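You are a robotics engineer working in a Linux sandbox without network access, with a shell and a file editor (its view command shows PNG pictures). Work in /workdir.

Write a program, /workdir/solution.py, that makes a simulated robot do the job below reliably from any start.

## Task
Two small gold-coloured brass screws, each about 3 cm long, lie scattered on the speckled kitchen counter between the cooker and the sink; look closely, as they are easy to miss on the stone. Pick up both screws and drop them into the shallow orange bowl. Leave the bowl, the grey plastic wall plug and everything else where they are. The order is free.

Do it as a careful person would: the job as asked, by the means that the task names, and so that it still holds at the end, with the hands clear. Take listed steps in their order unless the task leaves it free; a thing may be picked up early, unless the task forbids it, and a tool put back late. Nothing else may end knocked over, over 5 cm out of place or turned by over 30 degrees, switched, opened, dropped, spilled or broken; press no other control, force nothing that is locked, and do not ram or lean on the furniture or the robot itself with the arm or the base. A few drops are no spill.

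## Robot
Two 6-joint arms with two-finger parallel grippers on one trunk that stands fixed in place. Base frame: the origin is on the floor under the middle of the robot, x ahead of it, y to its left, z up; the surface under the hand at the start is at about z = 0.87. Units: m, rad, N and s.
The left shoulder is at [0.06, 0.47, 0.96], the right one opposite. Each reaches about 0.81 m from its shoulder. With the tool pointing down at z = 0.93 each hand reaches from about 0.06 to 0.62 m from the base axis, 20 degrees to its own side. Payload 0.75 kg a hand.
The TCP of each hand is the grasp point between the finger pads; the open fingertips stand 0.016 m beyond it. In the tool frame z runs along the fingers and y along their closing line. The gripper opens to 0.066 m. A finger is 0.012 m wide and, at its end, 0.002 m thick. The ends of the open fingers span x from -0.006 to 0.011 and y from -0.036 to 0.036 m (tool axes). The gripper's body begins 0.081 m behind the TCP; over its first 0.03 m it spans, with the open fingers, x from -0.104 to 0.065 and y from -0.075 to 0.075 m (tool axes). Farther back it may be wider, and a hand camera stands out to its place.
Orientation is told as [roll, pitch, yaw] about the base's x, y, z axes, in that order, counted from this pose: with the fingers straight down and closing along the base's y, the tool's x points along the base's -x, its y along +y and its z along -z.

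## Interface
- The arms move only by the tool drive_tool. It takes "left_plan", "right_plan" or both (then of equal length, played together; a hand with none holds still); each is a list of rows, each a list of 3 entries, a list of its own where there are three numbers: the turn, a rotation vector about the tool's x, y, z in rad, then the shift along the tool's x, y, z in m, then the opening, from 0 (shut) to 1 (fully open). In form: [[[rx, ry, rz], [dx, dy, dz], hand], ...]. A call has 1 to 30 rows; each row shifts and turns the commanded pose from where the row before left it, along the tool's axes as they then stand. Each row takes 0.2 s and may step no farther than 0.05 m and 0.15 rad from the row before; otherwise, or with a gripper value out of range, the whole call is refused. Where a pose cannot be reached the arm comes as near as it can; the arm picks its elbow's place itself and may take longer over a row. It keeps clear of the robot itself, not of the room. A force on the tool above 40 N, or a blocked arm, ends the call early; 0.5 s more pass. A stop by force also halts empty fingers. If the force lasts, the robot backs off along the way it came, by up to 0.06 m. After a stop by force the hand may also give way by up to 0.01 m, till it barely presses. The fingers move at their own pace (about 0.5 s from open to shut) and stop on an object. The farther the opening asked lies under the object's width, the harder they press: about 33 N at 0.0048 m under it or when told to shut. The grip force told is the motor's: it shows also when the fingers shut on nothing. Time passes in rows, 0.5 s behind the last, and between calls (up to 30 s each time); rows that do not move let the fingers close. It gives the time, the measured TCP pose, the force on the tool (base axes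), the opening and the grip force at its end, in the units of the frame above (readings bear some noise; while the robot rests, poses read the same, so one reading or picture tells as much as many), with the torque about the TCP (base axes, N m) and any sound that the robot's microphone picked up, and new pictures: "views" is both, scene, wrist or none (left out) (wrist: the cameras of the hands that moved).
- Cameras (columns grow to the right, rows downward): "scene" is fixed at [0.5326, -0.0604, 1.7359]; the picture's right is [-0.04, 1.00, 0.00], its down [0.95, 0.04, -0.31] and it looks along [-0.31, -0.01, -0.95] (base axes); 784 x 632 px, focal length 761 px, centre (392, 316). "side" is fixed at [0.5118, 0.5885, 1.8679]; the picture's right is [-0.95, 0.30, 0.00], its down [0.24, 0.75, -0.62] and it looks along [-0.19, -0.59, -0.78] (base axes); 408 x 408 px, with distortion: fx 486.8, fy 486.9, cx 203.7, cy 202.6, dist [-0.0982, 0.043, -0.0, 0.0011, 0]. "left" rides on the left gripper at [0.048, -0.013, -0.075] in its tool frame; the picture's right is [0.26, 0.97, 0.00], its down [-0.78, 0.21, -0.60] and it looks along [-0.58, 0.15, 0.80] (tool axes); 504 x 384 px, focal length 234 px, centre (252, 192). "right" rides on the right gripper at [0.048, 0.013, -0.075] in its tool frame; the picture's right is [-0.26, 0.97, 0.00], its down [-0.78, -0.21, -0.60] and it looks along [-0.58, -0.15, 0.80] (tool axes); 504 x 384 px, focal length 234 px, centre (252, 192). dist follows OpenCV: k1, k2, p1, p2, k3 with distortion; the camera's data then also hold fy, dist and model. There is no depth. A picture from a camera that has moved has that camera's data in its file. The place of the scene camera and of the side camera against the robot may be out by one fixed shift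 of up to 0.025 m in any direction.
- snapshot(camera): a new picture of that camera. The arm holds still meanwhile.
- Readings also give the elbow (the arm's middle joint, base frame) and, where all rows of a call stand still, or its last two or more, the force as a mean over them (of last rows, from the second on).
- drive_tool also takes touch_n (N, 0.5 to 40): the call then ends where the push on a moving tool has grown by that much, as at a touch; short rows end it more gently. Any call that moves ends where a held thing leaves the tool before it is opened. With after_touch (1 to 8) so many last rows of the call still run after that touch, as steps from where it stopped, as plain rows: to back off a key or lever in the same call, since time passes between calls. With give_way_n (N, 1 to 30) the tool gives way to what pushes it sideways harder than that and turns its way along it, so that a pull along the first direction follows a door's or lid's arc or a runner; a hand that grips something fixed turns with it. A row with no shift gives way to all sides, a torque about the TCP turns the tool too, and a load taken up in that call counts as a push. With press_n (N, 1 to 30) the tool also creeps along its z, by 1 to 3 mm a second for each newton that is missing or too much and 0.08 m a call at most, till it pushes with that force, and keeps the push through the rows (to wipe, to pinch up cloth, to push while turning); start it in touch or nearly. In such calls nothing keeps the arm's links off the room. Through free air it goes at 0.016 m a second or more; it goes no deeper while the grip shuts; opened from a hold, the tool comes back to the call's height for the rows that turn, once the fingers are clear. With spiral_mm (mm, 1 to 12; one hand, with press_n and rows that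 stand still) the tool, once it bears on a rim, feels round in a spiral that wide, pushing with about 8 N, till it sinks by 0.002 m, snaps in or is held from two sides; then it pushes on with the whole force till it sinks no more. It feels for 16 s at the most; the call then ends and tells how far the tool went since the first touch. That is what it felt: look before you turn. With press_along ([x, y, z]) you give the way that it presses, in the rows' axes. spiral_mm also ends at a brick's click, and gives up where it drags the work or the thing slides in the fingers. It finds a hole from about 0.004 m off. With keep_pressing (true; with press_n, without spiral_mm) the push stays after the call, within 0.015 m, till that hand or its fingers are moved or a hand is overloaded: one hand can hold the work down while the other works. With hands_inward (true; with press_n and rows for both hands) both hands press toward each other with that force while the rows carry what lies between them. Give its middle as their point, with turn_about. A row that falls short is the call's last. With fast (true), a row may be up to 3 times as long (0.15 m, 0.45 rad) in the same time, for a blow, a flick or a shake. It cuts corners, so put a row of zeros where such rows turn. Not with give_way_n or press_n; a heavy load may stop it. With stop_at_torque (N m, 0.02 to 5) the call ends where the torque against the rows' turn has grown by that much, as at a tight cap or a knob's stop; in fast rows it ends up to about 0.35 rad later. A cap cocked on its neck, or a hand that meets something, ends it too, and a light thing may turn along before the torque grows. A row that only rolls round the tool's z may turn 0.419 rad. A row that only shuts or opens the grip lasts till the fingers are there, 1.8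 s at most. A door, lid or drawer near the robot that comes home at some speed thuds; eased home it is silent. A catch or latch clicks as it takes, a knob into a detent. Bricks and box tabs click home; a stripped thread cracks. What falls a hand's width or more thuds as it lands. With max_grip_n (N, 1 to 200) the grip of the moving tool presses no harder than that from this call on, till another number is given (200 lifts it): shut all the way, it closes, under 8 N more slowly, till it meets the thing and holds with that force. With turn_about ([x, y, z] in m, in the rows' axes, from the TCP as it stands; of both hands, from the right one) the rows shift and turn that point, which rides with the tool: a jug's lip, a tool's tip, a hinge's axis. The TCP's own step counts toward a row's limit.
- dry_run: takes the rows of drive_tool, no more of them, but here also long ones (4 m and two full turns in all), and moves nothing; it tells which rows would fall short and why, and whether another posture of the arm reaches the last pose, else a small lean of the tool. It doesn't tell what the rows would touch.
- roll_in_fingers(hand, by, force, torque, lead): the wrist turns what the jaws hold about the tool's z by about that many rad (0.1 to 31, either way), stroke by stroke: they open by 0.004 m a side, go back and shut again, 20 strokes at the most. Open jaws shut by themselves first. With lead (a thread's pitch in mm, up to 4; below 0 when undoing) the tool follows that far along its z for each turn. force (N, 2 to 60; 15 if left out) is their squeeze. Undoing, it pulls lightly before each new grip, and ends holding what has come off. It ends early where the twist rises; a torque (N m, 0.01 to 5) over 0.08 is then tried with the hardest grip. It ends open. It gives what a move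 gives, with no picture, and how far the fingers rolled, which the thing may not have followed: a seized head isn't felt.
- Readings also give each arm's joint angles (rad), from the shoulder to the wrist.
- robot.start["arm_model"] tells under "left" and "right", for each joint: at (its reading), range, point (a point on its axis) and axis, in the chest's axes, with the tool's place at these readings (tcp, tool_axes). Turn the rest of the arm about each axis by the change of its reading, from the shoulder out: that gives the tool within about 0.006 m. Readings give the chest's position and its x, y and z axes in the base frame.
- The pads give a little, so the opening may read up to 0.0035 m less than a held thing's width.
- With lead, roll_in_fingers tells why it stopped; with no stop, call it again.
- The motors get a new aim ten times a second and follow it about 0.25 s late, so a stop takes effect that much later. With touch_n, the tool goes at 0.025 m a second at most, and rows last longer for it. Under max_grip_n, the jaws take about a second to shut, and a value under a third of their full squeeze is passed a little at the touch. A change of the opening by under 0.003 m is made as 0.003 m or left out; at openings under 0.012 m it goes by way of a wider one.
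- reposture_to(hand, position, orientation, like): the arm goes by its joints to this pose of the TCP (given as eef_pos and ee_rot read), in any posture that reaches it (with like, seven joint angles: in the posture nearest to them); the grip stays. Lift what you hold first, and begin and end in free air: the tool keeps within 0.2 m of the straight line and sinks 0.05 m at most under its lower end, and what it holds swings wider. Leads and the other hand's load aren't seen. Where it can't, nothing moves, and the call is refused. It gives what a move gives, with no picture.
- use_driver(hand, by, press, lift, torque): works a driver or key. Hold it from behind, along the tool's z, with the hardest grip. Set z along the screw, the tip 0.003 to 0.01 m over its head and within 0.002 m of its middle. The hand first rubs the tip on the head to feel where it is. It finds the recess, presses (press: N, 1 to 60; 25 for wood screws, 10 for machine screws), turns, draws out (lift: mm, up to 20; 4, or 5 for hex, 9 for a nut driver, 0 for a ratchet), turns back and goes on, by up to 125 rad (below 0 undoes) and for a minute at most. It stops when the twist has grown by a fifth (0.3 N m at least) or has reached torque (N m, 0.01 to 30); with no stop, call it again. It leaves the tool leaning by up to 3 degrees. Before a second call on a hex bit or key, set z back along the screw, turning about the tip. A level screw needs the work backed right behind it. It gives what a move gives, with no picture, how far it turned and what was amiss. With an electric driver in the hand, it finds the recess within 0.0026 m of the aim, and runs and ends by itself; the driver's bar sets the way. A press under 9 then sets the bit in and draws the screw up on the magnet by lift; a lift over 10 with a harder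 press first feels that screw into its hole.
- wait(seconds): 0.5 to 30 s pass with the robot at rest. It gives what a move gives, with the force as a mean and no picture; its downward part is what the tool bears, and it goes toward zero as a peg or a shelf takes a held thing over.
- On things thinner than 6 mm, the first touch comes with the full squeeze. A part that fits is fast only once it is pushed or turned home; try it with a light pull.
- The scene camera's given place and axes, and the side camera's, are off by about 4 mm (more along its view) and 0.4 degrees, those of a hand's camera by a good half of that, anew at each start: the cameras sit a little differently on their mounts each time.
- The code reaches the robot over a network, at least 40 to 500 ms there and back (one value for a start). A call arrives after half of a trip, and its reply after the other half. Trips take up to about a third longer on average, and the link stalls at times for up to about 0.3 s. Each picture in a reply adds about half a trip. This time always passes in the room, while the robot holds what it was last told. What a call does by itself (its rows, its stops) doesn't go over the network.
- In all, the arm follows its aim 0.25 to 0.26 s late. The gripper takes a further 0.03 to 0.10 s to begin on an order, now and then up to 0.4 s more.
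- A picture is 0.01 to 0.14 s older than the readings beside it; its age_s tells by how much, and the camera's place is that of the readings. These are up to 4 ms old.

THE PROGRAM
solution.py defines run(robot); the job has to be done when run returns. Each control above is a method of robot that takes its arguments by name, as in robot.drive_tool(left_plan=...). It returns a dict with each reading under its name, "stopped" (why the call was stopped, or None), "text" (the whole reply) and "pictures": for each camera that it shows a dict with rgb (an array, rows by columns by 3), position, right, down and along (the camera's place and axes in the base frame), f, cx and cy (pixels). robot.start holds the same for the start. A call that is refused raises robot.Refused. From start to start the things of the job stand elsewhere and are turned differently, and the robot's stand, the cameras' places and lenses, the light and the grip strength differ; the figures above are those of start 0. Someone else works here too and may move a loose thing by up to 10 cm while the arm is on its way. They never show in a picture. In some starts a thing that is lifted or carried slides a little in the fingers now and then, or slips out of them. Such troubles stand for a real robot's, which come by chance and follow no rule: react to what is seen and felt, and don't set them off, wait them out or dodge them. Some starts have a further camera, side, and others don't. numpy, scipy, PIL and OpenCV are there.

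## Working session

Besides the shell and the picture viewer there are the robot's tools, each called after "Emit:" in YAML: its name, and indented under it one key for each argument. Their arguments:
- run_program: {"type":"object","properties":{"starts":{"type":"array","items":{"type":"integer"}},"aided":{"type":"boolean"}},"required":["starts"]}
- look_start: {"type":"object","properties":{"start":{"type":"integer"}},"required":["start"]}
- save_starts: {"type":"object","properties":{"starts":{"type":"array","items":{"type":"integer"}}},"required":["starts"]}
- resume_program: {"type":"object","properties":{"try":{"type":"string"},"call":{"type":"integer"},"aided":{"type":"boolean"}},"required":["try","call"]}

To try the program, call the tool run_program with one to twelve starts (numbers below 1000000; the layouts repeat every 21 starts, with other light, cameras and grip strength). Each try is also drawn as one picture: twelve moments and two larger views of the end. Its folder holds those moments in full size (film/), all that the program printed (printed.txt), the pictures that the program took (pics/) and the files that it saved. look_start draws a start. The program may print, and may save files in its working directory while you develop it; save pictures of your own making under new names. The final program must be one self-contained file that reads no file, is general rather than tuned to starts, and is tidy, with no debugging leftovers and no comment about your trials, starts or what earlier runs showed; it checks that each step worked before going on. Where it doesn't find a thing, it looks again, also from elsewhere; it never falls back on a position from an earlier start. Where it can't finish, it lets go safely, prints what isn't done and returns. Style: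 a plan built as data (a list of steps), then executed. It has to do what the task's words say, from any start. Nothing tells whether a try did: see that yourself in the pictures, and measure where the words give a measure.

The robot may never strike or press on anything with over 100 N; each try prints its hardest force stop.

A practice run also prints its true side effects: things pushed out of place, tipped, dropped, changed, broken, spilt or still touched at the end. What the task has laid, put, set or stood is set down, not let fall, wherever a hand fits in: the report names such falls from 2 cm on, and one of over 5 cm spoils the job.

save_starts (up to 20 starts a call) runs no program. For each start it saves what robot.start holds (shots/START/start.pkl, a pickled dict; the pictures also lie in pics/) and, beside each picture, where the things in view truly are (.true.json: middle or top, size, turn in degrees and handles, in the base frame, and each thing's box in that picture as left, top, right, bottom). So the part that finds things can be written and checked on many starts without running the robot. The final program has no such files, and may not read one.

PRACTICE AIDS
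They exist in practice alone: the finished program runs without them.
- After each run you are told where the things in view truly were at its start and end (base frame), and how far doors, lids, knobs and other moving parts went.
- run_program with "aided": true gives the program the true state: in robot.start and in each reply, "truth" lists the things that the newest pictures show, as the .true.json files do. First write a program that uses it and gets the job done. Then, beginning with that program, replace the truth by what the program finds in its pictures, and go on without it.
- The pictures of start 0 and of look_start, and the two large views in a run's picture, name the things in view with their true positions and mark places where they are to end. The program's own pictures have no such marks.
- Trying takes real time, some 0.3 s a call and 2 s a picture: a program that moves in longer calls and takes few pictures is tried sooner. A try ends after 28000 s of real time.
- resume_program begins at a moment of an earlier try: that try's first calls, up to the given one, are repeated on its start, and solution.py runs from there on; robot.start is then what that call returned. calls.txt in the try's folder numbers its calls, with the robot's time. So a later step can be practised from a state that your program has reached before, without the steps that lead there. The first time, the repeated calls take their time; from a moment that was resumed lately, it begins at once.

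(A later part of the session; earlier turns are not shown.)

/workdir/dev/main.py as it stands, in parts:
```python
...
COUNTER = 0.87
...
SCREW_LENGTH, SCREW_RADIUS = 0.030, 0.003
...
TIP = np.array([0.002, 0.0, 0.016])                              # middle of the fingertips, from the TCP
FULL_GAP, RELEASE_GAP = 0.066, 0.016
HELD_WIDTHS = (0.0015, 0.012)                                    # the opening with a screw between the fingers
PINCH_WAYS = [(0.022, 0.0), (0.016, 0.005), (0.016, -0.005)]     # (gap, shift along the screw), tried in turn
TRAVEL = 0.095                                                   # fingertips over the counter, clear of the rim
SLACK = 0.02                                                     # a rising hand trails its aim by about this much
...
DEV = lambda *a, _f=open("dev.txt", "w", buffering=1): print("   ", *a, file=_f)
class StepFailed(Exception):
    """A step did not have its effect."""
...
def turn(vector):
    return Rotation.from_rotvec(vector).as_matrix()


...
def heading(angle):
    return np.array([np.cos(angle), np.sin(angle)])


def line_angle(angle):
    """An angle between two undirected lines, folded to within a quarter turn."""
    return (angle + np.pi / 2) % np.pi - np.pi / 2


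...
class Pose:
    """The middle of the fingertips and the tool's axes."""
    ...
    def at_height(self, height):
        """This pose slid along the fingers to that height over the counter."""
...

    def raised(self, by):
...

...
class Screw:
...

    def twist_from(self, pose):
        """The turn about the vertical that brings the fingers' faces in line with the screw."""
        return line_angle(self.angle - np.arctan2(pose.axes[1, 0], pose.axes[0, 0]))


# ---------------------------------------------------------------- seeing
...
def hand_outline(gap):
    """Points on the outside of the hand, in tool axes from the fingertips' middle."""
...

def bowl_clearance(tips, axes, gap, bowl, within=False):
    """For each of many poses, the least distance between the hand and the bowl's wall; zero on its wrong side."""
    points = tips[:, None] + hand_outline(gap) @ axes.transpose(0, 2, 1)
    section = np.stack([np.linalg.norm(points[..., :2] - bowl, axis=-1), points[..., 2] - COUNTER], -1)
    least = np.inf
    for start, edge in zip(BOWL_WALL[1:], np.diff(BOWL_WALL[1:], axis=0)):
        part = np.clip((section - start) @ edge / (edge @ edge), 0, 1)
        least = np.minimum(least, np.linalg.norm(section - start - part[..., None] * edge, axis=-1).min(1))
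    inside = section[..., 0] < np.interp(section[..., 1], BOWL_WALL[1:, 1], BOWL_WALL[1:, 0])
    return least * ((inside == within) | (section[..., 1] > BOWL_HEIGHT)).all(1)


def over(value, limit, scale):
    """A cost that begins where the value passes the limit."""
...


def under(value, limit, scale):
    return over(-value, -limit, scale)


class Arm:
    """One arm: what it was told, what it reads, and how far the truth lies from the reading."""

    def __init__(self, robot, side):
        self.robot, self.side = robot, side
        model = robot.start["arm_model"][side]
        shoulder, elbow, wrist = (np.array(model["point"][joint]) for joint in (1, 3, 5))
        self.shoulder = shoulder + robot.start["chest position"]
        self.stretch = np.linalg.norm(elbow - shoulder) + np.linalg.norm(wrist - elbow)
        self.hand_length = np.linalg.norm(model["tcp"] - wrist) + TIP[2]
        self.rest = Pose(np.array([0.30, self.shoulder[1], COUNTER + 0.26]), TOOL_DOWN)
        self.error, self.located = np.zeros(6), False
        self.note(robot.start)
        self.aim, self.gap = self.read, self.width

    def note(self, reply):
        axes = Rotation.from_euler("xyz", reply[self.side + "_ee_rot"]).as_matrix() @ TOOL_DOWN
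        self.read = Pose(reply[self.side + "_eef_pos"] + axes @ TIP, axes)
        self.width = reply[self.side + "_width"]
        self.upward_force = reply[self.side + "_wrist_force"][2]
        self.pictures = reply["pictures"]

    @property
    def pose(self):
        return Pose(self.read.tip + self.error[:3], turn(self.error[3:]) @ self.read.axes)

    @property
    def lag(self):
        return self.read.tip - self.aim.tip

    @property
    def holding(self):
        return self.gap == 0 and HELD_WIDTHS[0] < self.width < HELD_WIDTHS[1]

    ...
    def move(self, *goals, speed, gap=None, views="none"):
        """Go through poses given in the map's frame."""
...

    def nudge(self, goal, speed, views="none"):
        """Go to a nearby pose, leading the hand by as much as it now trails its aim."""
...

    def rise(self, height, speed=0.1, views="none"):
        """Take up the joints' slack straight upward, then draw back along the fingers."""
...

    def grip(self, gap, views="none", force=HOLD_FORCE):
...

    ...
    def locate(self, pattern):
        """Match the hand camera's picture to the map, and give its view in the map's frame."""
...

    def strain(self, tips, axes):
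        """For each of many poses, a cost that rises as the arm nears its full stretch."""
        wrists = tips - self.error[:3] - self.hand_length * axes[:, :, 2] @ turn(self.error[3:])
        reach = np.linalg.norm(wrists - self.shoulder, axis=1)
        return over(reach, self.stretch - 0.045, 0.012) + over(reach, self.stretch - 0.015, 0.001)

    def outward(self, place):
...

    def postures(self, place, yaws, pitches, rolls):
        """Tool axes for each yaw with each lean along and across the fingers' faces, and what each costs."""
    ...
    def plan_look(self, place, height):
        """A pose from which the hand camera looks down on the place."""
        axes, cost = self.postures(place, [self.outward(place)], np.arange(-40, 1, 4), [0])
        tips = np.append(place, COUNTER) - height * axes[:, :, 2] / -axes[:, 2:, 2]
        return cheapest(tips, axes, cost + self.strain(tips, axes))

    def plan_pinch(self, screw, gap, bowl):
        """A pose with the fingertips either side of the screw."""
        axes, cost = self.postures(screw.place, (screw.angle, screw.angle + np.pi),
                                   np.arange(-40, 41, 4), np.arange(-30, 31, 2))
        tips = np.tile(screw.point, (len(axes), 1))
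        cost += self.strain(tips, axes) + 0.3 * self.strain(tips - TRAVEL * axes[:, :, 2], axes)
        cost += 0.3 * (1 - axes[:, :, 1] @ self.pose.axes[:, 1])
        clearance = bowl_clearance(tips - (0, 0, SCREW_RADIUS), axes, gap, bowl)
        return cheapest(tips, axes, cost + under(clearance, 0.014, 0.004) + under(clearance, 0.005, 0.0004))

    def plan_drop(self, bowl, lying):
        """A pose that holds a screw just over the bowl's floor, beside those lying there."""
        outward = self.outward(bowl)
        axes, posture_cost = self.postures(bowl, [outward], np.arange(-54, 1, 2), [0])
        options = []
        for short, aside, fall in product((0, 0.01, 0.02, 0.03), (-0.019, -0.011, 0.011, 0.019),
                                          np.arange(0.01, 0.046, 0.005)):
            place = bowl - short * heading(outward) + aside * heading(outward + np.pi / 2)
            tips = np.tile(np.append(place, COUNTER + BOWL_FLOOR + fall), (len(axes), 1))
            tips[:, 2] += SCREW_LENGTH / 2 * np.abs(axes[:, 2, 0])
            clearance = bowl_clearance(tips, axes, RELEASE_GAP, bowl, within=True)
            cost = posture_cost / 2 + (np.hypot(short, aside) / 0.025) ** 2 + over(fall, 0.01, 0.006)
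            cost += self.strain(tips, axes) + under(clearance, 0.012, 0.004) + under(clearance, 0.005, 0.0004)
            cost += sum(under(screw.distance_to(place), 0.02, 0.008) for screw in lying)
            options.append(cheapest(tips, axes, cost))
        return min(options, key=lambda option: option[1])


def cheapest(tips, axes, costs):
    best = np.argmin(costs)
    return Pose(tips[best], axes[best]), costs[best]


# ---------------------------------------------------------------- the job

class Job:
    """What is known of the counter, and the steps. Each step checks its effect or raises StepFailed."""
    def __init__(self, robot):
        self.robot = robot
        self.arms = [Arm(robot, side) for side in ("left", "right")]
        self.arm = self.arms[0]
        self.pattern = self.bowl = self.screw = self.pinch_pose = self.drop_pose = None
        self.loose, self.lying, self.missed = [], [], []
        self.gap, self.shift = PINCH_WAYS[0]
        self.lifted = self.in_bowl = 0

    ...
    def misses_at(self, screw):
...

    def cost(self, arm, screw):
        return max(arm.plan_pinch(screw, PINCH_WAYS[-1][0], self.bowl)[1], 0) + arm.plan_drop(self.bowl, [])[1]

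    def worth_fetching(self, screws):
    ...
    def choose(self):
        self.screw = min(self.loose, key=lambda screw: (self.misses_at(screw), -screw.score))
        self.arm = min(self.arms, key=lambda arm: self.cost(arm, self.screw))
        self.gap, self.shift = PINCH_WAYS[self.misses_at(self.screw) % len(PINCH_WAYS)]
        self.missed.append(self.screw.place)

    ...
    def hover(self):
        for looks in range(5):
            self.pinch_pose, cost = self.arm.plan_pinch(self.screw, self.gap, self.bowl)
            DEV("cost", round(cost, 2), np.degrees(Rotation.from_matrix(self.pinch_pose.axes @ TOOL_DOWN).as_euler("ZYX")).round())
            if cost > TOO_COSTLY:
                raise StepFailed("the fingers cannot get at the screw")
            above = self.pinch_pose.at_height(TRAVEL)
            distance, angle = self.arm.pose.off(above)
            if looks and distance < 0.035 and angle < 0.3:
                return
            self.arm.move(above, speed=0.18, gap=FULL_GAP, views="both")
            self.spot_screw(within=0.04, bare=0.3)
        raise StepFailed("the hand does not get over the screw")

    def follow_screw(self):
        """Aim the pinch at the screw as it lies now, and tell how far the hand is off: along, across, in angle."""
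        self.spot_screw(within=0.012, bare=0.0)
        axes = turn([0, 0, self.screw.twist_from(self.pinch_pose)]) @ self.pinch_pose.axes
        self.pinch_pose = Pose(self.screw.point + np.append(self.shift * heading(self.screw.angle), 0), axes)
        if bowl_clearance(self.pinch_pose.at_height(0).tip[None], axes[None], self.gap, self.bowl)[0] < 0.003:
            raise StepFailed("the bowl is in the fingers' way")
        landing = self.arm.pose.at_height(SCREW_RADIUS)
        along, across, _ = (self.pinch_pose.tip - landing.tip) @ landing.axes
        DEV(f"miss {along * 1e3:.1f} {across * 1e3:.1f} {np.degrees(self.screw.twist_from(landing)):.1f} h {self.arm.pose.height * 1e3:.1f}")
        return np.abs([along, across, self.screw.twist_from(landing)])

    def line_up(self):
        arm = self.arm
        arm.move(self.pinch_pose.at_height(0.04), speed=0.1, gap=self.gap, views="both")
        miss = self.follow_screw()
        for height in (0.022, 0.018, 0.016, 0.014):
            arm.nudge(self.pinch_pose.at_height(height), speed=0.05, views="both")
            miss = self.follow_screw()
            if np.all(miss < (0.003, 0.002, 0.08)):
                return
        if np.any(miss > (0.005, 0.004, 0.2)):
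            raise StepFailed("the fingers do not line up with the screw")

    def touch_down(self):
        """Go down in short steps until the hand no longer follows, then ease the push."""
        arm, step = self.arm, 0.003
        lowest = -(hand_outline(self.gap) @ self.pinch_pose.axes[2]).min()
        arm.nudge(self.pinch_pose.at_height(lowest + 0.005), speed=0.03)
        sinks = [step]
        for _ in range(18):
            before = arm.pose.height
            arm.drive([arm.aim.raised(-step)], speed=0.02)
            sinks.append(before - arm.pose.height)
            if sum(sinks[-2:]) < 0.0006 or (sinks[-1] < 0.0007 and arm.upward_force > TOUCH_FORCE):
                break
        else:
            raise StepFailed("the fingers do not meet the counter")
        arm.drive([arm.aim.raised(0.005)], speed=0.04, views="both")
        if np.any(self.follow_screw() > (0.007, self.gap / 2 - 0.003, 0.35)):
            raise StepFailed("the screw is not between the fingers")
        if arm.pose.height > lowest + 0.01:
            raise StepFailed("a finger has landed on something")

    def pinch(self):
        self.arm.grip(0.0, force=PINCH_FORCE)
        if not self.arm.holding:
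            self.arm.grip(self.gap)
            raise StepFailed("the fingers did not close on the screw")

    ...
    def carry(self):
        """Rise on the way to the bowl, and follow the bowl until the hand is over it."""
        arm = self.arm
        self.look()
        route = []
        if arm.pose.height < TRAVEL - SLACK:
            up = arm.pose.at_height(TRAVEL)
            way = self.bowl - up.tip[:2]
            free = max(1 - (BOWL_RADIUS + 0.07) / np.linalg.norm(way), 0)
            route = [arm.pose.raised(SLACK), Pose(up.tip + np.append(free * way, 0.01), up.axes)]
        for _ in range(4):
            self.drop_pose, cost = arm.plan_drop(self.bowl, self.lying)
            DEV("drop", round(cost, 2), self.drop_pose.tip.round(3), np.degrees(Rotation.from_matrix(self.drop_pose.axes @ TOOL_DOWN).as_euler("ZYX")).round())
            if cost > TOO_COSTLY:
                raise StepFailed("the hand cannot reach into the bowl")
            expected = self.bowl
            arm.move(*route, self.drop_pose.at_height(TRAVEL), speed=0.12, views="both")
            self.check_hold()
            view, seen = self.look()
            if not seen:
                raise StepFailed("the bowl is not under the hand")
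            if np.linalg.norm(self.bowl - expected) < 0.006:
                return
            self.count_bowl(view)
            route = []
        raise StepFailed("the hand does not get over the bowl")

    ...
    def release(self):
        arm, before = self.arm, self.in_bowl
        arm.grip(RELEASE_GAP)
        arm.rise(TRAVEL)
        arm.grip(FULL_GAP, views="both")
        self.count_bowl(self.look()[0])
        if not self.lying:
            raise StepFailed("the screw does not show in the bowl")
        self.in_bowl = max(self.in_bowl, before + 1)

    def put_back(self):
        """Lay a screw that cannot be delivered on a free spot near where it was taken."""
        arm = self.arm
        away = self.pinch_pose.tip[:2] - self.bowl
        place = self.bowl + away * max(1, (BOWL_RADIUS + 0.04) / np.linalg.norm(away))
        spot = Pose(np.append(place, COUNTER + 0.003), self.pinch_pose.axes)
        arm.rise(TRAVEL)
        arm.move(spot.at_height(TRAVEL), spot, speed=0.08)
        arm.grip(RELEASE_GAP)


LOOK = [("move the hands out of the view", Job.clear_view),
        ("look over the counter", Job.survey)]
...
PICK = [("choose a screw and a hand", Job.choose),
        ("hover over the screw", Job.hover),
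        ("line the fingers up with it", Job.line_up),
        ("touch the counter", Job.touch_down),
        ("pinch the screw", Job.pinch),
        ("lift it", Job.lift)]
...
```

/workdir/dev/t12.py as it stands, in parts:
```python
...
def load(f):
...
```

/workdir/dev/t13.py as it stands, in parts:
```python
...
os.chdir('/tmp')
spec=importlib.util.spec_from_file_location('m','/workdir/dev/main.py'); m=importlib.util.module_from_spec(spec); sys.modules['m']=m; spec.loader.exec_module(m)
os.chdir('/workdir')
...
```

```bash
cd /workdir && cp dev/main.py dev/main_v3.py && python - <<'EOF'
p='dev/main.py'; s=open(p).read()
def rep(a,b,n=1):
    global s
    assert s.count(a)==n,(a,s.count(a))
    s=s.replace(a,b)
rep("""FULL_GAP, RELEASE_GAP = 0.066, 0.016
HELD_WIDTHS = (0.0015, 0.012)                                    # the opening with a screw between the fingers
PINCH_WAYS = [(0.022, 0.0), (0.016, 0.005), (0.016, -0.005)]     # (gap, shift along the screw), tried in turn
""","""FULL_GAP = 0.066
RELEASE = 0.01                                                   # the fingers open by this much to let go
HELD_WIDTHS = (0.0015, 0.034)                                    # the opening with a screw between the fingers
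""")
rep('''
    def twist_from(self, pose):
        """The turn about the vertical that brings the fingers' faces in line with the screw."""
        return line_angle(self.angle - np.arctan2(pose.axes[1, 0], pose.axes[0, 0]))
''','')
rep('''def bowl_clearance(tips, axes, gap, bowl, within=False):
    """For each of many poses, the least distance between the hand and the bowl's wall; zero on its wrong side."""
    points = tips[:, None] + hand_outline(gap) @ axes.transpose(0, 2, 1)
    section = np.stack([np.linalg.norm(points[..., :2] - bowl, axis=-1), points[..., 2] - COUNTER], -1)
    least = np.inf
''','''def clearance(tips, axes, gap, bowl, within=False):
    """For each of many poses, how near the hand comes to the bowl's wall, or its body to the counter."""
    outline = hand_outline(gap)
    points = tips[:, None] + outline @ axes.transpose(0, 2, 1)
    section = np.stack([np.linalg.norm(points[..., :2] - bowl, axis=-1), points[..., 2] - COUNTER], -1)
    least = section[:, outline[:, 2] < -0.05, 1].min(1)
''')
rep('''    return over(-value, -limit, scale)

''','''    return over(-value, -limit, scale)


def crowding(room):
    return under(room, 0.013, 0.004) + under(room, 0.005, 0.0004)


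def cheapest(tips, axes, costs):
    best = np.argmin(costs)
    return Pose(tips[best], axes[best]), costs[best]


@dataclass
class Pinch:
    """A way to take a screw."""
    gap: float             # the opening on the way down
    shift: float = 0.0     # off the screw's middle, along the fingers' faces
    twist: float = 0.0     # between the screw and the fingers' faces
    roll: float = 30       # the most that the fingers may lean across their faces, in degrees
    cost: float = 0.0

    def landing(self, screw, axes):
        """For each of many tool axes, where the fingertips stand on the counter, lower corners at the screw."""
        aims = screw.point + (self.shift + 0.009 * axes[:, 2, :1]) * axes[:, :, 0] * (1, 1, 0)
        heights = -(axes[:, 2] @ hand_outline(self.gap).T).min(1, keepdims=True)
        return aims + axes[:, :, 2] * (heights - SCREW_RADIUS) / axes[:, 2:, 2]

    def turn_left(self, screw, pose):
        """The turn about the vertical that squares the fingers with the screw."""
        return line_angle(screw.angle + self.twist - np.arctan2(pose.axes[1, 0], pose.axes[0, 0]))


BY_THE_SHANK = [Pinch(0.022), Pinch(0.016, shift=0.005), Pinch(0.016, shift=-0.005)]     # tried in turn
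BY_THE_ENDS = Pinch(0.042, twist=np.pi / 2, roll=0, cost=12)                             # beside the bowl's wall

''')
rep('''

def cheapest(tips, axes, costs):
    best = np.argmin(costs)
    return Pose(tips[best], axes[best]), costs[best]


# ---------------------------------------------------------------- the job''','''

# ---------------------------------------------------------------- the job''')
rep('''        """For each of many poses, a cost that rises as the arm nears its full stretch."""
        wrists = tips - self.error[:3] - self.hand_length * axes[:, :, 2] @ turn(self.error[3:])
        reach = np.linalg.norm(wrists - self.shoulder, axis=1)
''','''        """For each of many poses and the way to it, a cost that rises as the arm nears its full stretch."""
        fingers = axes[:, :, 2] @ turn(self.error[3:])
        wrists = tips - self.error[:3] - self.hand_length * fingers - self.shoulder
        reach = np.maximum(np.linalg.norm(wrists, axis=1), np.linalg.norm(wrists - approach * fingers, axis=1))
''')
rep("def strain(self, tips, axes):","def strain(self, tips, axes, approach=TRAVEL):")
rep("return cheapest(tips, axes, cost + self.strain(tips, axes))","return cheapest(tips, axes, cost + self.strain(tips, axes, approach=0))")
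a=s.index("    def plan_pinch("); b=s.index("    def plan_drop(")
s=s[:a]+'''    def plan_pinch(self, screw, way, bowl):
        """A pose with the fingertips on the counter, either side of the screw."""
        axes, cost = self.postures(screw.place, screw.angle + way.twist + np.array([0, np.pi]),
                                   np.arange(-44, 45, 4), np.arange(-way.roll, way.roll + 1, 2))
        tips = way.landing(screw, axes)
        cost += way.cost + 0.3 * (1 - axes[:, :, 1] @ self.pose.axes[:, 1])
        return cheapest(tips, axes, cost + self.strain(tips, axes) + crowding(clearance(tips, axes, way.gap, bowl)))

'''+s[b:]
rep("def plan_drop(self, bowl, lying):","def plan_drop(self, bowl, lying=(), width=2 * SCREW_RADIUS):")
rep('''            clearance = bowl_clearance(tips, axes, RELEASE_GAP, bowl, within=True)
''','')
rep("cost += self.strain(tips, axes) + under(clearance, 0.012, 0.004) + under(clearance, 0.005, 0.0004)",
    "cost += self.strain(tips, axes) + crowding(clearance(tips, axes, width + RELEASE, bowl, within=True))")
rep('''        self.pattern = self.bowl = self.screw = self.pinch_pose = self.drop_pose = None
        self.loose, self.lying, self.missed = [], [], []
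        self.gap, self.shift = PINCH_WAYS[0]
''','''        self.pattern = self.bowl = self.screw = self.ways = self.way = self.pinch_pose = self.drop_pose = None
        self.loose, self.lying, self.missed = [], [], []
''')
rep("        return max(arm.plan_pinch(screw, PINCH_WAYS[-1][0], self.bowl)[1], 0) + arm.plan_drop(self.bowl, [])[1]\n",
"""        pinch_cost = min(arm.plan_pinch(screw, way, self.bowl)[1] for way in (BY_THE_SHANK[-1], BY_THE_ENDS))
        return pinch_cost + arm.plan_drop(self.bowl)[1]
""")
rep("        self.gap, self.shift = PINCH_WAYS[self.misses_at(self.screw) % len(PINCH_WAYS)]\n",
    "        self.ways = [BY_THE_SHANK[self.misses_at(self.screw) % len(BY_THE_SHANK)], BY_THE_ENDS]\n")
rep('''            self.pinch_pose, cost = self.arm.plan_pinch(self.screw, self.gap, self.bowl)
            DEV("cost", round(cost, 2),''','''            plans = [(*self.arm.plan_pinch(self.screw, way, self.bowl), way) for way in self.ways]
            self.pinch_pose, cost, self.way = min(plans, key=lambda plan: plan[1])
            DEV("cost", round(cost, 2), self.way.gap,''')
a=s.index("        axes = turn([0, 0, self.screw.twist_from(self.pinch_pose)])"); b=s.index("    def line_up(")
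s=s[:a]+'''        axes = turn([0, 0, self.way.turn_left(self.screw, self.pinch_pose)]) @ self.pinch_pose.axes[None]
        tips = self.way.landing(self.screw, axes)
        if clearance(tips, axes, self.way.gap, self.bowl)[0] < 0.003:
            raise StepFailed("the bowl is in the fingers' way")
        self.pinch_pose, hand = Pose(tips[0], axes[0]), self.arm.pose
        along, across, _ = (self.pinch_pose.tip - hand.tip) @ hand.axes
        DEV(f"miss {along * 1e3:.1f} {across * 1e3:.1f} {np.degrees(self.way.turn_left(self.screw, hand)):.1f} h {self.arm.pose.height * 1e3:.1f} / {self.pinch_pose.height * 1e3:.1f}")
        return np.abs([along, across, self.way.turn_left(self.screw, hand)])

'''+s[b:]
rep("speed=0.1, gap=self.gap, views=\"both\")","speed=0.1, gap=self.way.gap, views=\"both\")")
rep('''        lowest = -(hand_outline(self.gap) @ self.pinch_pose.axes[2]).min()
        arm.nudge(self.pinch_pose.at_height(lowest + 0.005), speed=0.03)
''','''        arm.nudge(self.pinch_pose.raised(0.005), speed=0.03)
''')
rep("(0.007, self.gap / 2 - 0.003, 0.35)","(0.007, self.way.gap / 2 - 0.003, 0.35)")
rep("if arm.pose.height > lowest + 0.01:","if arm.pose.height > self.pinch_pose.height + 0.01:")
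rep("            self.arm.grip(self.gap)\n","            self.arm.grip(self.way.gap)\n")
rep("arm.plan_drop(self.bowl, self.lying)","arm.plan_drop(self.bowl, self.lying, arm.width)")
rep("arm.grip(RELEASE_GAP)","arm.grip(arm.width + RELEASE)",2)
rep('''        spot = Pose(np.append(place, COUNTER + 0.003), self.pinch_pose.axes)
''','''        spot = Pose(np.append(place, self.pinch_pose.tip[2] + 0.003), self.pinch_pose.axes)
''')
open(p,'w').write(s)
EOF
cat > dev/t14.py <<'EOF'
import sys,pickle,numpy as np,importlib.util,os,time
os.chdir('/tmp')
spec=importlib.util.spec_from_file_location('m','/workdir/dev/main.py'); m=importlib.util.module_from_spec(spec); sys.modules['m']=m; spec.loader.exec_module(m)
os.chdir('/workdir')
from scipy.spatial.transform import Rotation
class R: start=pickle.load(open('shots/0/start.pkl','rb'))
arms=[m.Arm(R,s) for s in('left','right')]
def e(p): return np.degrees(Rotation.from_matrix(p.axes@m.TOOL_DOWN).as_euler('ZYX')).round().astype(int)
print('drop')
for x in (0.4,0.45,0.5,0.55,0.6,0.65,0.7):
    print(x,' | '.join(f'{y}: {c:.1f} {e(p)[1]} h{p.height*1e3:.0f}' for y in (0,0.06,0.12,0.2,0.3) for p,c in [arms[0].plan_drop(np.array([x,y]))]))
print('drop wide', [round(arms[0].plan_drop(np.array([x,0.05]),(),0.03)[1],1) for x in (0.4,0.5,0.6,0.65)])
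print('pinch, free')
for x,y in ((0.3,0),(0.35,0),(0.37,0.03),(0.45,0),(0.55,0),(0.6,0.1)):
    print(x,y,' | '.join(f'{c:.1f} {e(p)[1:]}' for a in range(0,180,30) for p,c in [arms[0].plan_pinch(m.Screw(np.array([x,y]),np.radians(a),1),m.BY_THE_SHANK[0],np.array([0.9,0.9]))]))
bowl=np.array([0.5,0.06])
for d in (180,135,90,45,0):
  print('side',d)
  for r in (0.06,0.07,0.08,0.09,0.1):
    out=[]
    for rel in (0,30,60,90):
        s=m.Screw(bowl+r*m.heading(np.radians(d)),np.radians(d+rel),1)
        c,p,w=min(((c,p,w) for arm in arms for w in (m.BY_THE_SHANK[1],m.BY_THE_ENDS) for p,c in [arm.plan_pinch(s,w,bowl)]),key=lambda t:t[0])
        out.append(f'{"E" if w.twist else "S"} {c:5.0f} {e(p)[1]:3d} {e(p)[2]:3d}')
    print('  ',r,' | '.join(out))
t=time.time(); arms[0].plan_pinch(s,m.BY_THE_SHANK[0],bowl); print(time.time()-t); t=time.time(); arms[0].plan_drop(bowl); print(time.time()-t)
EOF
python dev/t14.py
```

```text
drop
0.4 0: 0.4 -14 h19 | 0.06: 0.2 -6 h17 | 0.12: 0.2 0 h15 | 0.2: 0.2 0 h15 | 0.3: 0.2 0 h15
0.45 0: 0.5 -18 h20 | 0.06: 0.3 -10 h18 | 0.12: 0.2 -4 h16 | 0.2: 0.2 0 h15 | 0.3: 0.2 0 h15
0.5 0: 1.0 -26 h22 | 0.06: 0.5 -18 h20 | 0.12: 0.3 -10 h18 | 0.2: 0.2 -2 h16 | 0.3: 0.2 0 h15
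0.55 0: 3.5 -34 h28 | 0.06: 0.9 -24 h21 | 0.12: 0.5 -18 h20 | 0.2: 0.3 -10 h18 | 0.3: 0.2 -2 h16
0.6 0: 8.5 -42 h35 | 0.06: 3.4 -34 h28 | 0.12: 1.0 -26 h22 | 0.2: 0.5 -18 h20 | 0.3: 0.3 -10 h18
0.65 0: 19.6 -48 h46 | 0.06: 8.9 -42 h35 | 0.12: 4.3 -36 h29 | 0.2: 1.3 -28 h22 | 0.3: 0.6 -20 h20
0.7 0: 78.0 -54 h57 | 0.06: 21.5 -48 h46 | 0.12: 11.6 -46 h41 | 0.2: 5.6 -38 h29 | 0.3: 2.1 -30 h22
drop wide [np.float64(0.5), np.float64(1.1), np.float64(6.3), np.float64(13.3)]
pinch, free
0.3 0 0.4 [-4  0] | 0.8 [ 0 -2] | 0.7 [-4  0] | 0.4 [-4  0] | 0.2 [-4  0] | 0.2 [-4  0]
0.35 0 0.6 [-12  -2] | 1.3 [ 0 -6] | 1.1 [-12   2] | 0.5 [-8  0] | 0.3 [-8  0] | 0.2 [-8  0]
0.37 0.03 0.3 [-4 -2] | 0.8 [ 0 -4] | 1.0 [-8  2] | 0.5 [-4  2] | 0.2 [-4  0] | 0.2 [-4 -2]
0.45 0 1.5 [-20  -6] | 4.2 [-16 -14] | 3.4 [-20  10] | 1.4 [-20   2] | 0.9 [-20   0] | 0.8 [-20   0]
0.55 0 4.8 [-44  -6] | 12.7 [-32 -24] | 13.9 [-36  24] | 5.3 [-44   8] | 2.9 [-36   2] | 2.7 [-36  -2]
0.6 0.1 2.4 [-32  -4] | 6.2 [-36 -14] | 11.3 [ 12 -24] | 4.8 [-36  10] | 2.2 [-32   2] | 1.8 [-28   0]
side 180
   0.06 S    58 -44 -30 | S   168  -8  -6 | S   168 -12   4 | E    65 -44   0
   0.07 S     4 -40   0 | S    13 -44 -18 | S    25 -44 -30 | E    16 -40   0
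   0.08 S     1 -24   0 | S     4 -44  -2 | S    11 -44 -18 | E    13 -20   0
   0.09 S     0  -8   0 | S     2 -32  -2 | S     6 -44 -10 | S    11 -20 -20
   0.1 S     0  -4   0 | S     1 -24   0 | S     3 -36  -6 | S     5  -8  16
side 135
   0.06 S    58 -44  30 | S   167  -4   0 | S   167  -8   0 | E    65 -44   0
   0.07 S     4 -40   0 | S    13 -44 -18 | S    25 -44 -30 | E    16 -40   0
   0.08 S     1 -24   0 | S     4 -44  -2 | S    11 -44 -18 | E    13 -20   0
   0.09 S     0  -8   0 | S     2 -32  -2 | S     6 -44 -10 | S    11 -20 -20
   0.1 S     0   0   0 | S     1 -20   0 | S     3 -36  -6 | S     6  -4 -14
side 90
   0.06 S    59 -44  30 | S   167  -8   0 | S   167  -8   0 | E    66 -44   0
   0.07 S     5 -40   0 | S    13 -44 -18 | S    25 -44 -30 | E    16 -40   0
   0.08 S     2 -24   0 | S     5 -44  -2 | S    11 -44 -18 | E    14 -20   0
   0.09 S     1 -12   0 | S     2 -32  -2 | S     6 -44 -10 | S    11 -20 -20
   0.1 S     1  -4   2 | S     1 -20   0 | S     3 -36  -6 | S     5  -4 -14
side 45
   0.06 S    59 -44  30 | S   170 -24   8 | S   168 -20   0 | S   167 -16   0
   0.07 S    14 -36  22 | S   136 -44  -2 | S   137 -44 -24 | S   167 -16   0
   0.08 S    10 -24  20 | S     6 -44   4 | S    11 -44 -16 | S    20 -44 -28
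   0.09 S     7 -12  18 | S     4 -36   6 | S     6 -44 -10 | S    11 -24 -20
   0.1 S     6   4  16 | S     4 -24  10 | S     3 -36  -6 | S     6 -24 -14
side 0
   0.06 S   169 -32  -2 | S   173 -32 -14 | S   174 -44  -6 | S   170 -32   8
   0.07 S   169 -32  -4 | S   174 -32 -16 | S   176 -44  -8 | S   171 -36   8
   0.08 S   170 -36  -4 | S   175 -36 -16 | S   179 -20  24 | S   171 -40   8
   0.09 S   170 -36  -6 | S   176 -36 -18 | S   181 -20  26 | S   172 -40  10
   0.1 S   152  -8 -30 | S   177 -44 -18 | E   181 -36   0 | S   173 -44  10
0.025844335556030273
0.07399892807006836
```

```bash
cd /workdir && cat > dev/scB.py <<'EOF'


# ---- test harness: take the first screw by its ends and lay it along the bowl's wall
_next = next_plan
_state = {"done": False}
def _ends(job):
    job.ways = [BY_THE_ENDS]
def _near(job):
    _state["done"] = True
    rng = np.random.default_rng(int(job.robot.start["pictures"]["scene"]["rgb"].sum()))
    arm = job.arm
    for _ in range(50):
        r = rng.uniform(0.068, 0.082); d = arm.outward(job.bowl) + np.pi + rng.uniform(-0.9, 0.9); rel = rng.uniform(1.2, 1.94)
        s = Screw(job.bowl + r * heading(d), d + rel, 1)
        pose, cost = arm.plan_pinch(s, BY_THE_ENDS, job.bowl)
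        if cost < 40: break
    print("TEST near", round(r, 3), round(np.degrees(rel)), round(cost, 1), "width", arm.width)
    pose = pose.raised(0.003)
    arm.rise(TRAVEL); arm.move(pose.at_height(TRAVEL), speed=0.15); arm.locate(job.pattern)
    arm.move(pose.at_height(0.03), speed=0.08); arm.nudge(pose, speed=0.05); arm.grip(arm.width + 0.008)
def next_plan(job, failures):
    plan = _next(job, failures)
    if plan[0] is PICK[0] and not _state["done"]:
        return PICK[:1] + [("TEST ends", _ends)] + PICK[1:] + [("TEST near", _near)] + LOOK
    return plan
EOF
cat dev/main.py dev/scB.py > solution.py; (cd /tmp && python -c "
import sys; sys.path.insert(0,'/workdir'); import solution")
```

```text
(no output)
```

Emit:
run_program:
  starts: [23,104,108,106]

```text
start 23: the program ran to its end; ended at 168 s after 79 calls; force stops 0; side effects: none; picture: runs/015_start23/film.png
truly, at the start (base frame, m): wood screw middle [0.31, 0.073, 0.873], turned 155.0 degrees; bowl middle [0.492, 0.058, 0.896], turned 72.0 degrees; wood screw middle [0.308, 0.016, 0.873], turned 114.0 degrees; wall plug middle [0.46, -0.113, 0.873], turned -30.0 degrees
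truly, at the end (base frame, m): wood screw middle [0.488, 0.055, 0.878], turned 35.0 degrees; bowl middle [0.492, 0.058, 0.896], turned 72.0 degrees; wood screw middle [0.481, 0.046, 0.878], turned 40.0 degrees; milk jug middle [0.633, 0.451, 0.94], turned -110.0 degrees; front right burner knob middle [0.264, 0.37, 0.735], turned to 0.0 degrees (shut 0.0, open 160.0)
truly, parts that move: back right burner knob turns from 0 (shut) to 160 (open) degrees: 0 at the start, 0 to 0 on the way, 0 at the end; back left burner knob turns from 0 (shut) to 160 (open) degrees: 0 at the start, 0 to 0 on the way, 0 at the end; front right burner knob turns from 0 (shut) to 160 (open) degrees: 0 at the start, 0 to 0 on the way, 0 at the end; pot cupboard door turns from 0 (shut) to 95 (open) degrees: 0 at the start, 0 to 0 on the way, 0 at the end
TEST near 0.078 73 16.5 width 0.0295
  that failed: the screw is not where it was
Done: both screws are in the bowl.

start 104: the program ran to its end; ended at 304 s after 141 calls; force stops 0; side effects: none; picture: runs/015_start104/film.png
truly, at the start (base frame, m): wood screw middle [0.324, 0.249, 0.873], turned -17.0 degrees; bowl middle [0.494, 0.128, 0.896], turned -144.0 degrees; wood screw middle [0.334, 0.065, 0.873], turned -29.0 degrees; front right burner knob middle [0.264, 0.37, 0.735], turned to 0.0 degrees (shut 0.0, open 160.0); milk jug middle [0.633, 0.451, 0.94], turned -110.0 degrees; back right burner knob middle [0.264, 0.47, 0.735], turned to 0.0 degrees (shut 0.0, open 160.0); wall plug middle [0.46, -0.015, 0.873], turned -30.0 degrees; back left burner knob middle [0.264, 0.57, 0.735], turned to 0.0 degrees (shut 0.0, open 160.0)
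truly, at the end (base frame, m): wood screw middle [0.468, 0.193, 0.873], turned -68.0 degrees; bowl middle [0.494, 0.128, 0.896], turned -144.0 degrees; wood screw middle [0.491, 0.118, 0.878], turned 53.0 degrees; back right burner knob middle [0.264, 0.47, 0.735], turned to 0.0 degrees (shut 0.0, open 160.0); back left burner knob middle [0.264, 0.57, 0.735], turned to 0.0 degrees (shut 0.0, open 160.0); front right burner knob middle [0.264, 0.37, 0.735], turned to 0.0 degrees (shut 0.0, open 160.0); milk jug middle [0.633, 0.451, 0.94], turned -110.0 degrees
truly, parts that move: front right burner knob turns from 0 (shut) to 160 (open) degrees: 0 at the start, 0 to 0 on the way, 0 at the end; back right burner knob turns from 0 (shut) to 160 (open) degrees: 0 at the start, 0 to 0 on the way, 0 at the end; back left burner knob turns from 0 (shut) to 160 (open) degrees: 0 at the start, 0 to 0 on the way, 0 at the end; pot cupboard door turns from 0 (shut) to 95 (open) degrees: 0 at the start, 0 to 0 on the way, 0 at the end; front left burner knob turns from 0 (shut) to 160 (open) degrees: 0 at the start, 0 to 0 on the way, 0 at the end
TEST near 0.071 95 16.8 width 0.0294
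  that failed: the screw is not where it was
  that failed: the screw is not where it was
  that failed: the screw is not where it was
  that failed: the screw is not where it was
  that failed: the screw is not where it was
Not done: 1 of 2 screws are known to be in the bowl; no further screw is in sight and reach.

start 108: the program ran to its end; ended at 146 s after 73 calls; force stops 0; side effects: none; picture: runs/015_start108/film.png
truly, at the start (base frame, m): wood screw middle [0.348, 0.071, 0.873], turned -7.0 degrees; bowl middle [0.479, -0.034, 0.896], turned 87.0 degrees; wood screw middle [0.34, -0.134, 0.873], turned 139.0 degrees; wall plug middle [0.46, -0.219, 0.873], turned -30.0 degrees
truly, at the end (base frame, m): wood screw middle [0.467, -0.028, 0.878], turned 46.0 degrees; bowl middle [0.479, -0.034, 0.896], turned 87.0 degrees; wood screw middle [0.485, -0.043, 0.878], turned 136.0 degrees; wall plug middle [0.46, -0.219, 0.873], turned -30.0 degrees; front right burner knob middle [0.264, 0.37, 0.735], turned to 0.0 degrees (shut 0.0, open 160.0)
truly, parts that move: back right burner knob turns from 0 (shut) to 160 (open) degrees: 0 at the start, 0 to 0 on the way, 0 at the end; back left burner knob turns from 0 (shut) to 160 (open) degrees: 0 at the start, 0 to 0 on the way, 0 at the end; front right burner knob turns from 0 (shut) to 160 (open) degrees: 0 at the start, 0 to 0 on the way, 0 at the end; pot cupboard door turns from 0 (shut) to 95 (open) degrees: 0 at the start, 0 to 0 on the way, 0 at the end
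TEST near 0.078 88 14.0 width 0.0294
Done: both screws are in the bowl.

start 106: the program ran to its end; ended at 107 s after 57 calls; force stops 0; side effects: none; picture: runs/015_start106/film.png
truly, at the start (base frame, m): wood screw middle [0.374, 0.22, 0.873], turned 19.0 degrees; bowl middle [0.491, 0.202, 0.896], turned 95.0 degrees; wood screw middle [0.357, 0.139, 0.873], turned 66.0 degrees; front right burner knob middle [0.314, 0.42, 0.735], turned to 0.0 degrees (shut 0.0, open 160.0)
truly, at the end (base frame, m): wood screw middle [0.48, 0.189, 0.878], turned -128.0 degrees; bowl middle [0.491, 0.202, 0.896], turned 95.0 degrees; wood screw middle [0.451, 0.268, 0.873], turned 135.0 degrees; back right burner knob middle [0.314, 0.52, 0.735], turned to 0.0 degrees (shut 0.0, open 160.0); front right burner knob middle [0.314, 0.42, 0.735], turned to 0.0 degrees (shut 0.0, open 160.0); back left burner knob middle [0.314, 0.62, 0.735], turned to 0.0 degrees (shut 0.0, open 160.0); milk jug middle [0.683, 0.501, 0.94], turned -110.0 degrees
truly, parts that move: front right burner knob turns from 0 (shut) to 160 (open) degrees: 0 at the start, 0 to 0 on the way, 0 at the end; back right burner knob turns from 0 (shut) to 160 (open) degrees: 0 at the start, 0 to 0 on the way, 0 at the end; back left burner knob turns from 0 (shut) to 160 (open) degrees: 0 at the start, 0 to 0 on the way, 0 at the end; pot cupboard door turns from 0 (shut) to 95 (open) degrees: 0 at the start, 0 to 0 on the way, 0 at the end
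TEST near 0.074 99 16.7 width 0.0295
  that failed: the screw is not where it was
Done: both screws are in the bowl.
```

```bash
cd /workdir && grep -v -E "^\s+(reg|bowl)" runs/015_start106/dev.txt | cut -c1-230 | sed -n '30,200p' | grep -v -E "^\s+t[0-9.]+ .*g0\.[0-9] None \[\]$"; ls runs/015_start106/pics | tr '\n' ' '
```

```text
    t21.6 left at [0.3458 0.1245 0.8676] lag [0.9 0.1 3.1] [-0.4 -0.4  0. ] F [2.7, -4.0, 8.4] w 0.029 g19.1 None []
    == lift it
    t23.2 left at [0.3443 0.128  0.8949] lag [ -1.6   3.4 -15.1] [1.5 1.  0.2] F [0.7, -0.6, -7.9] w 0.0295 g8.6 None []
    == TEST near
    t25.1 left at [0.3461 0.1276 0.9704] lag [  0.6   1.1 -14.6] [1.4 0.9 0.1] F [-0.9, 1.0, -8.5] w 0.0295 g7.9 None []
    t28.7 left at [0.3825 0.3053 0.9611] lag [-0.9 -0.7 -3.9] [-0.4  0.9 -0.5] F [12.0, -2.6, 1.0] w 0.0295 g8.2 None []
    t31.2 left at [0.4215 0.2599 0.9007] lag [-5.1 -0.7  0.7] [-0.4  0.1 -0.2] F [-9.6, 6.2, 3.6] w 0.0295 g8.2 None []
    t32.8 left at [0.4439 0.2448 0.8777] lag [-3.1 -0.6  1.2] [-0.3  0.4 -0.2] F [-9.0, 5.3, 3.7] w 0.0295 g8.7 None []
    == move the hands out of the view
    == look over the counter
    in bowl []
    bars [([0.3643, 0.2031], -70, 0.148, 1.0), ([0.8005, 0.27], -45, 0.081, 0.0), ([0.4244, 0.2196], 77, 0.059, 0.0)]
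    == choose a screw and a hand
    == hover over the screw
    cost 0.99 0.022 [-70. -16.   4.]
    bars [([0.4401, 0.2522], 44, 0.336, 1.0), ([0.3635, 0.2051], -70, 0.221, 1.0)]
    cost 0.65 0.022 [-70. -12.   4.]
    == line the fingers up with it
    bars [([0.4403, 0.2522], 45, 0.36, 1.0), ([0.3636, 0.2049], -70, 0.271, 1.0)]
    miss 1.3 -1.6 -0.6 h 43.9 / 2.1
    bars [([0.4406, 0.2522], 45, 0.394, 1.0), ([0.3637, 0.2046], -71, 0.338, 0.94)]
    miss -1.0 -1.0 -0.9 h 21.8 / 2.1
    == touch the counter
    bars [([0.4411, 0.2526], 45, 0.467, 0.88), ([0.3636, 0.2047], -71, 0.445, 0.89)]
    miss 0.7 -1.0 -0.1 h 0.6 / 2.1
    == pinch the screw
    t58.3 left at [0.365  0.2016 0.8702] lag [ 1.4 -2.3  4.5] [-0.3 -0.5  0.2] F [-0.3, 1.4, 5.3] w 0.0057 g20.4 None []
    == lift it
    t60.1 left at [0.3597 0.2058 0.8975] lag [ -2.6   0.7 -12.5] [ 0.7  1.5 -0.2] F [1.3, 0.3, -9.6] w 0.0061 g8.3 None []
    == carry it over the bowl
    drop 0.2 [0.475 0.177 0.886] [-34.  -2.   0.]
    t63.5 left at [0.4713 0.1784 0.9646] lag [-1.8 -0.5 -0.4] [-0.4  0.1 -0.6] F [-17.0, 11.4, -6.8] w 0.0061 g7.6 None []
    == lower it into the bowl
    t65.7 left at [0.475  0.1773 0.9023] lag [-0.  -0.4  2.8] [-0.4 -0.3 -0.2] F [2.8, -1.4, 6.3] w 0.0061 g7.9 None []
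    t66.8 left at [0.4757 0.177  0.887 ] lag [ 0.2 -0.8  4.2] [-0.6 -0.1 -0.1] F [3.0, -2.8, 6.6] w 0.0061 g8.2 None []
    == let it go
    in bowl [([0.468, 0.174], -38, 0.227)]
    == move the hands out of the view
    == look over the counter
    in bowl [([0.469, 0.173], -37, 0.225)]
    bars [([0.7997, 0.2711], -47, 0.083, 0.0)]
    == look again with the hand cameras
    in bowl [([0.468, 0.174], -36, 0.249)]
    bars [([0.546, 0.1028], 33, 0.13, 0.0), ([0.5759, 0.1361], 62, 0.129, 0.0)]
    in bowl [([0.467, 0.174], -38, 0.272), ([0.457, 0.217], 54, 0.132)]
    bars [([0.4405, 0.2528], 45, 0.258, 1.0)]
    == choose a screw and a hand
    == hover over the screw
    cost 15.85 0.042 [-45. -40.  -0.]
    bars [([0.4402, 0.2514], 45, 0.336, 1.0)]
    cost 16.06 0.042 [-45. -40.   0.]
    == line the fingers up with it
    bars [([0.4405, 0.2516], 46, 0.369, 1.0), ([0.2118, 0.455], -65, 0.094, 0.81)]
    miss -2.6 -0.7 0.0 h 39.4 / 3.9
    bars [([0.4404, 0.2514], 46, 0.384, 1.0), ([0.2586, 0.4105], -85, 0.078, 0.15)]
    miss -1.4 -2.0 0.2 h 21.9 / 3.9
    bars [([0.4409, 0.252], 45, 0.387, 1.0), ([0.2709, 0.3951], -75, 0.059, 0.4)]
    miss 2.1 -1.0 -1.5 h 19.0 / 3.9
    == touch the counter
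    bars [([0.464, 0.2425], -53, 0.056, 0.08)]
    == FAILED the screw is not where it was
    == move the hands out of the view
    == look over the counter
    in bowl [([0.469, 0.173], -37, 0.221)]
    bars [([0.8, 0.2704], -49, 0.067, 0.0), ([0.4287, 0.2339], 71, 0.053, 0.0)]
000_left.json 000_left.png 000_right.json 000_right.png 000_scene.json 000_scene.png 000_side.json 000_side.png 002_scene.json 002_scene.png 003_left.json 003_left.png 003_scene.json 003_scene.png 004_left.json 004_left.png 004_scene.json 004_scene.png 005_left.json 005_left.png 005_scene.json 005_scene.png 012_left.json 012_left.png 012_scene.json 012_scene.png 014_left.json 014_left.png 014_scene.json 014_scene.png 018_left.json 018_left.png 026_scene.json 026_scene.png 027_left.json 027_left.png 027_scene.json 027_scene.png 028_left.json 028_left.png 028_scene.json 028_scene.png 029_left.json 029_left.png 029_scene.json 029_scene.png 036_left.json 036_left.png 036_scene.json 036_scene.png 038_left.json 038_left.png 038_scene.json 038_scene.png 039_left.json 039_left.png 039_scene.json 039_scene.png 041_left.json 041_left.png 041_scene.json 041_scene.png 044_left.json 044_left.png 044_scene.json 044_scene.png 046_scene.json 046_scene.png 047_left.json 047_left.png 047_scene.json 047_scene.png 048_left.json 048_left.png 048_scene.json 048_scene.png 050_left.json 050_left.png 050_scene.json 050_scene.png 051_left.json 051_left.png 051_scene.json 051_scene.png 052_left.json 052_left.png 052_scene.json 052_scene.png 053_left.json 053_left.png 053_scene.json 053_scene.png 060_left.json 060_left.png 060_scene.json 060_scene.png 064_scene.json 064_scene.png 
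```

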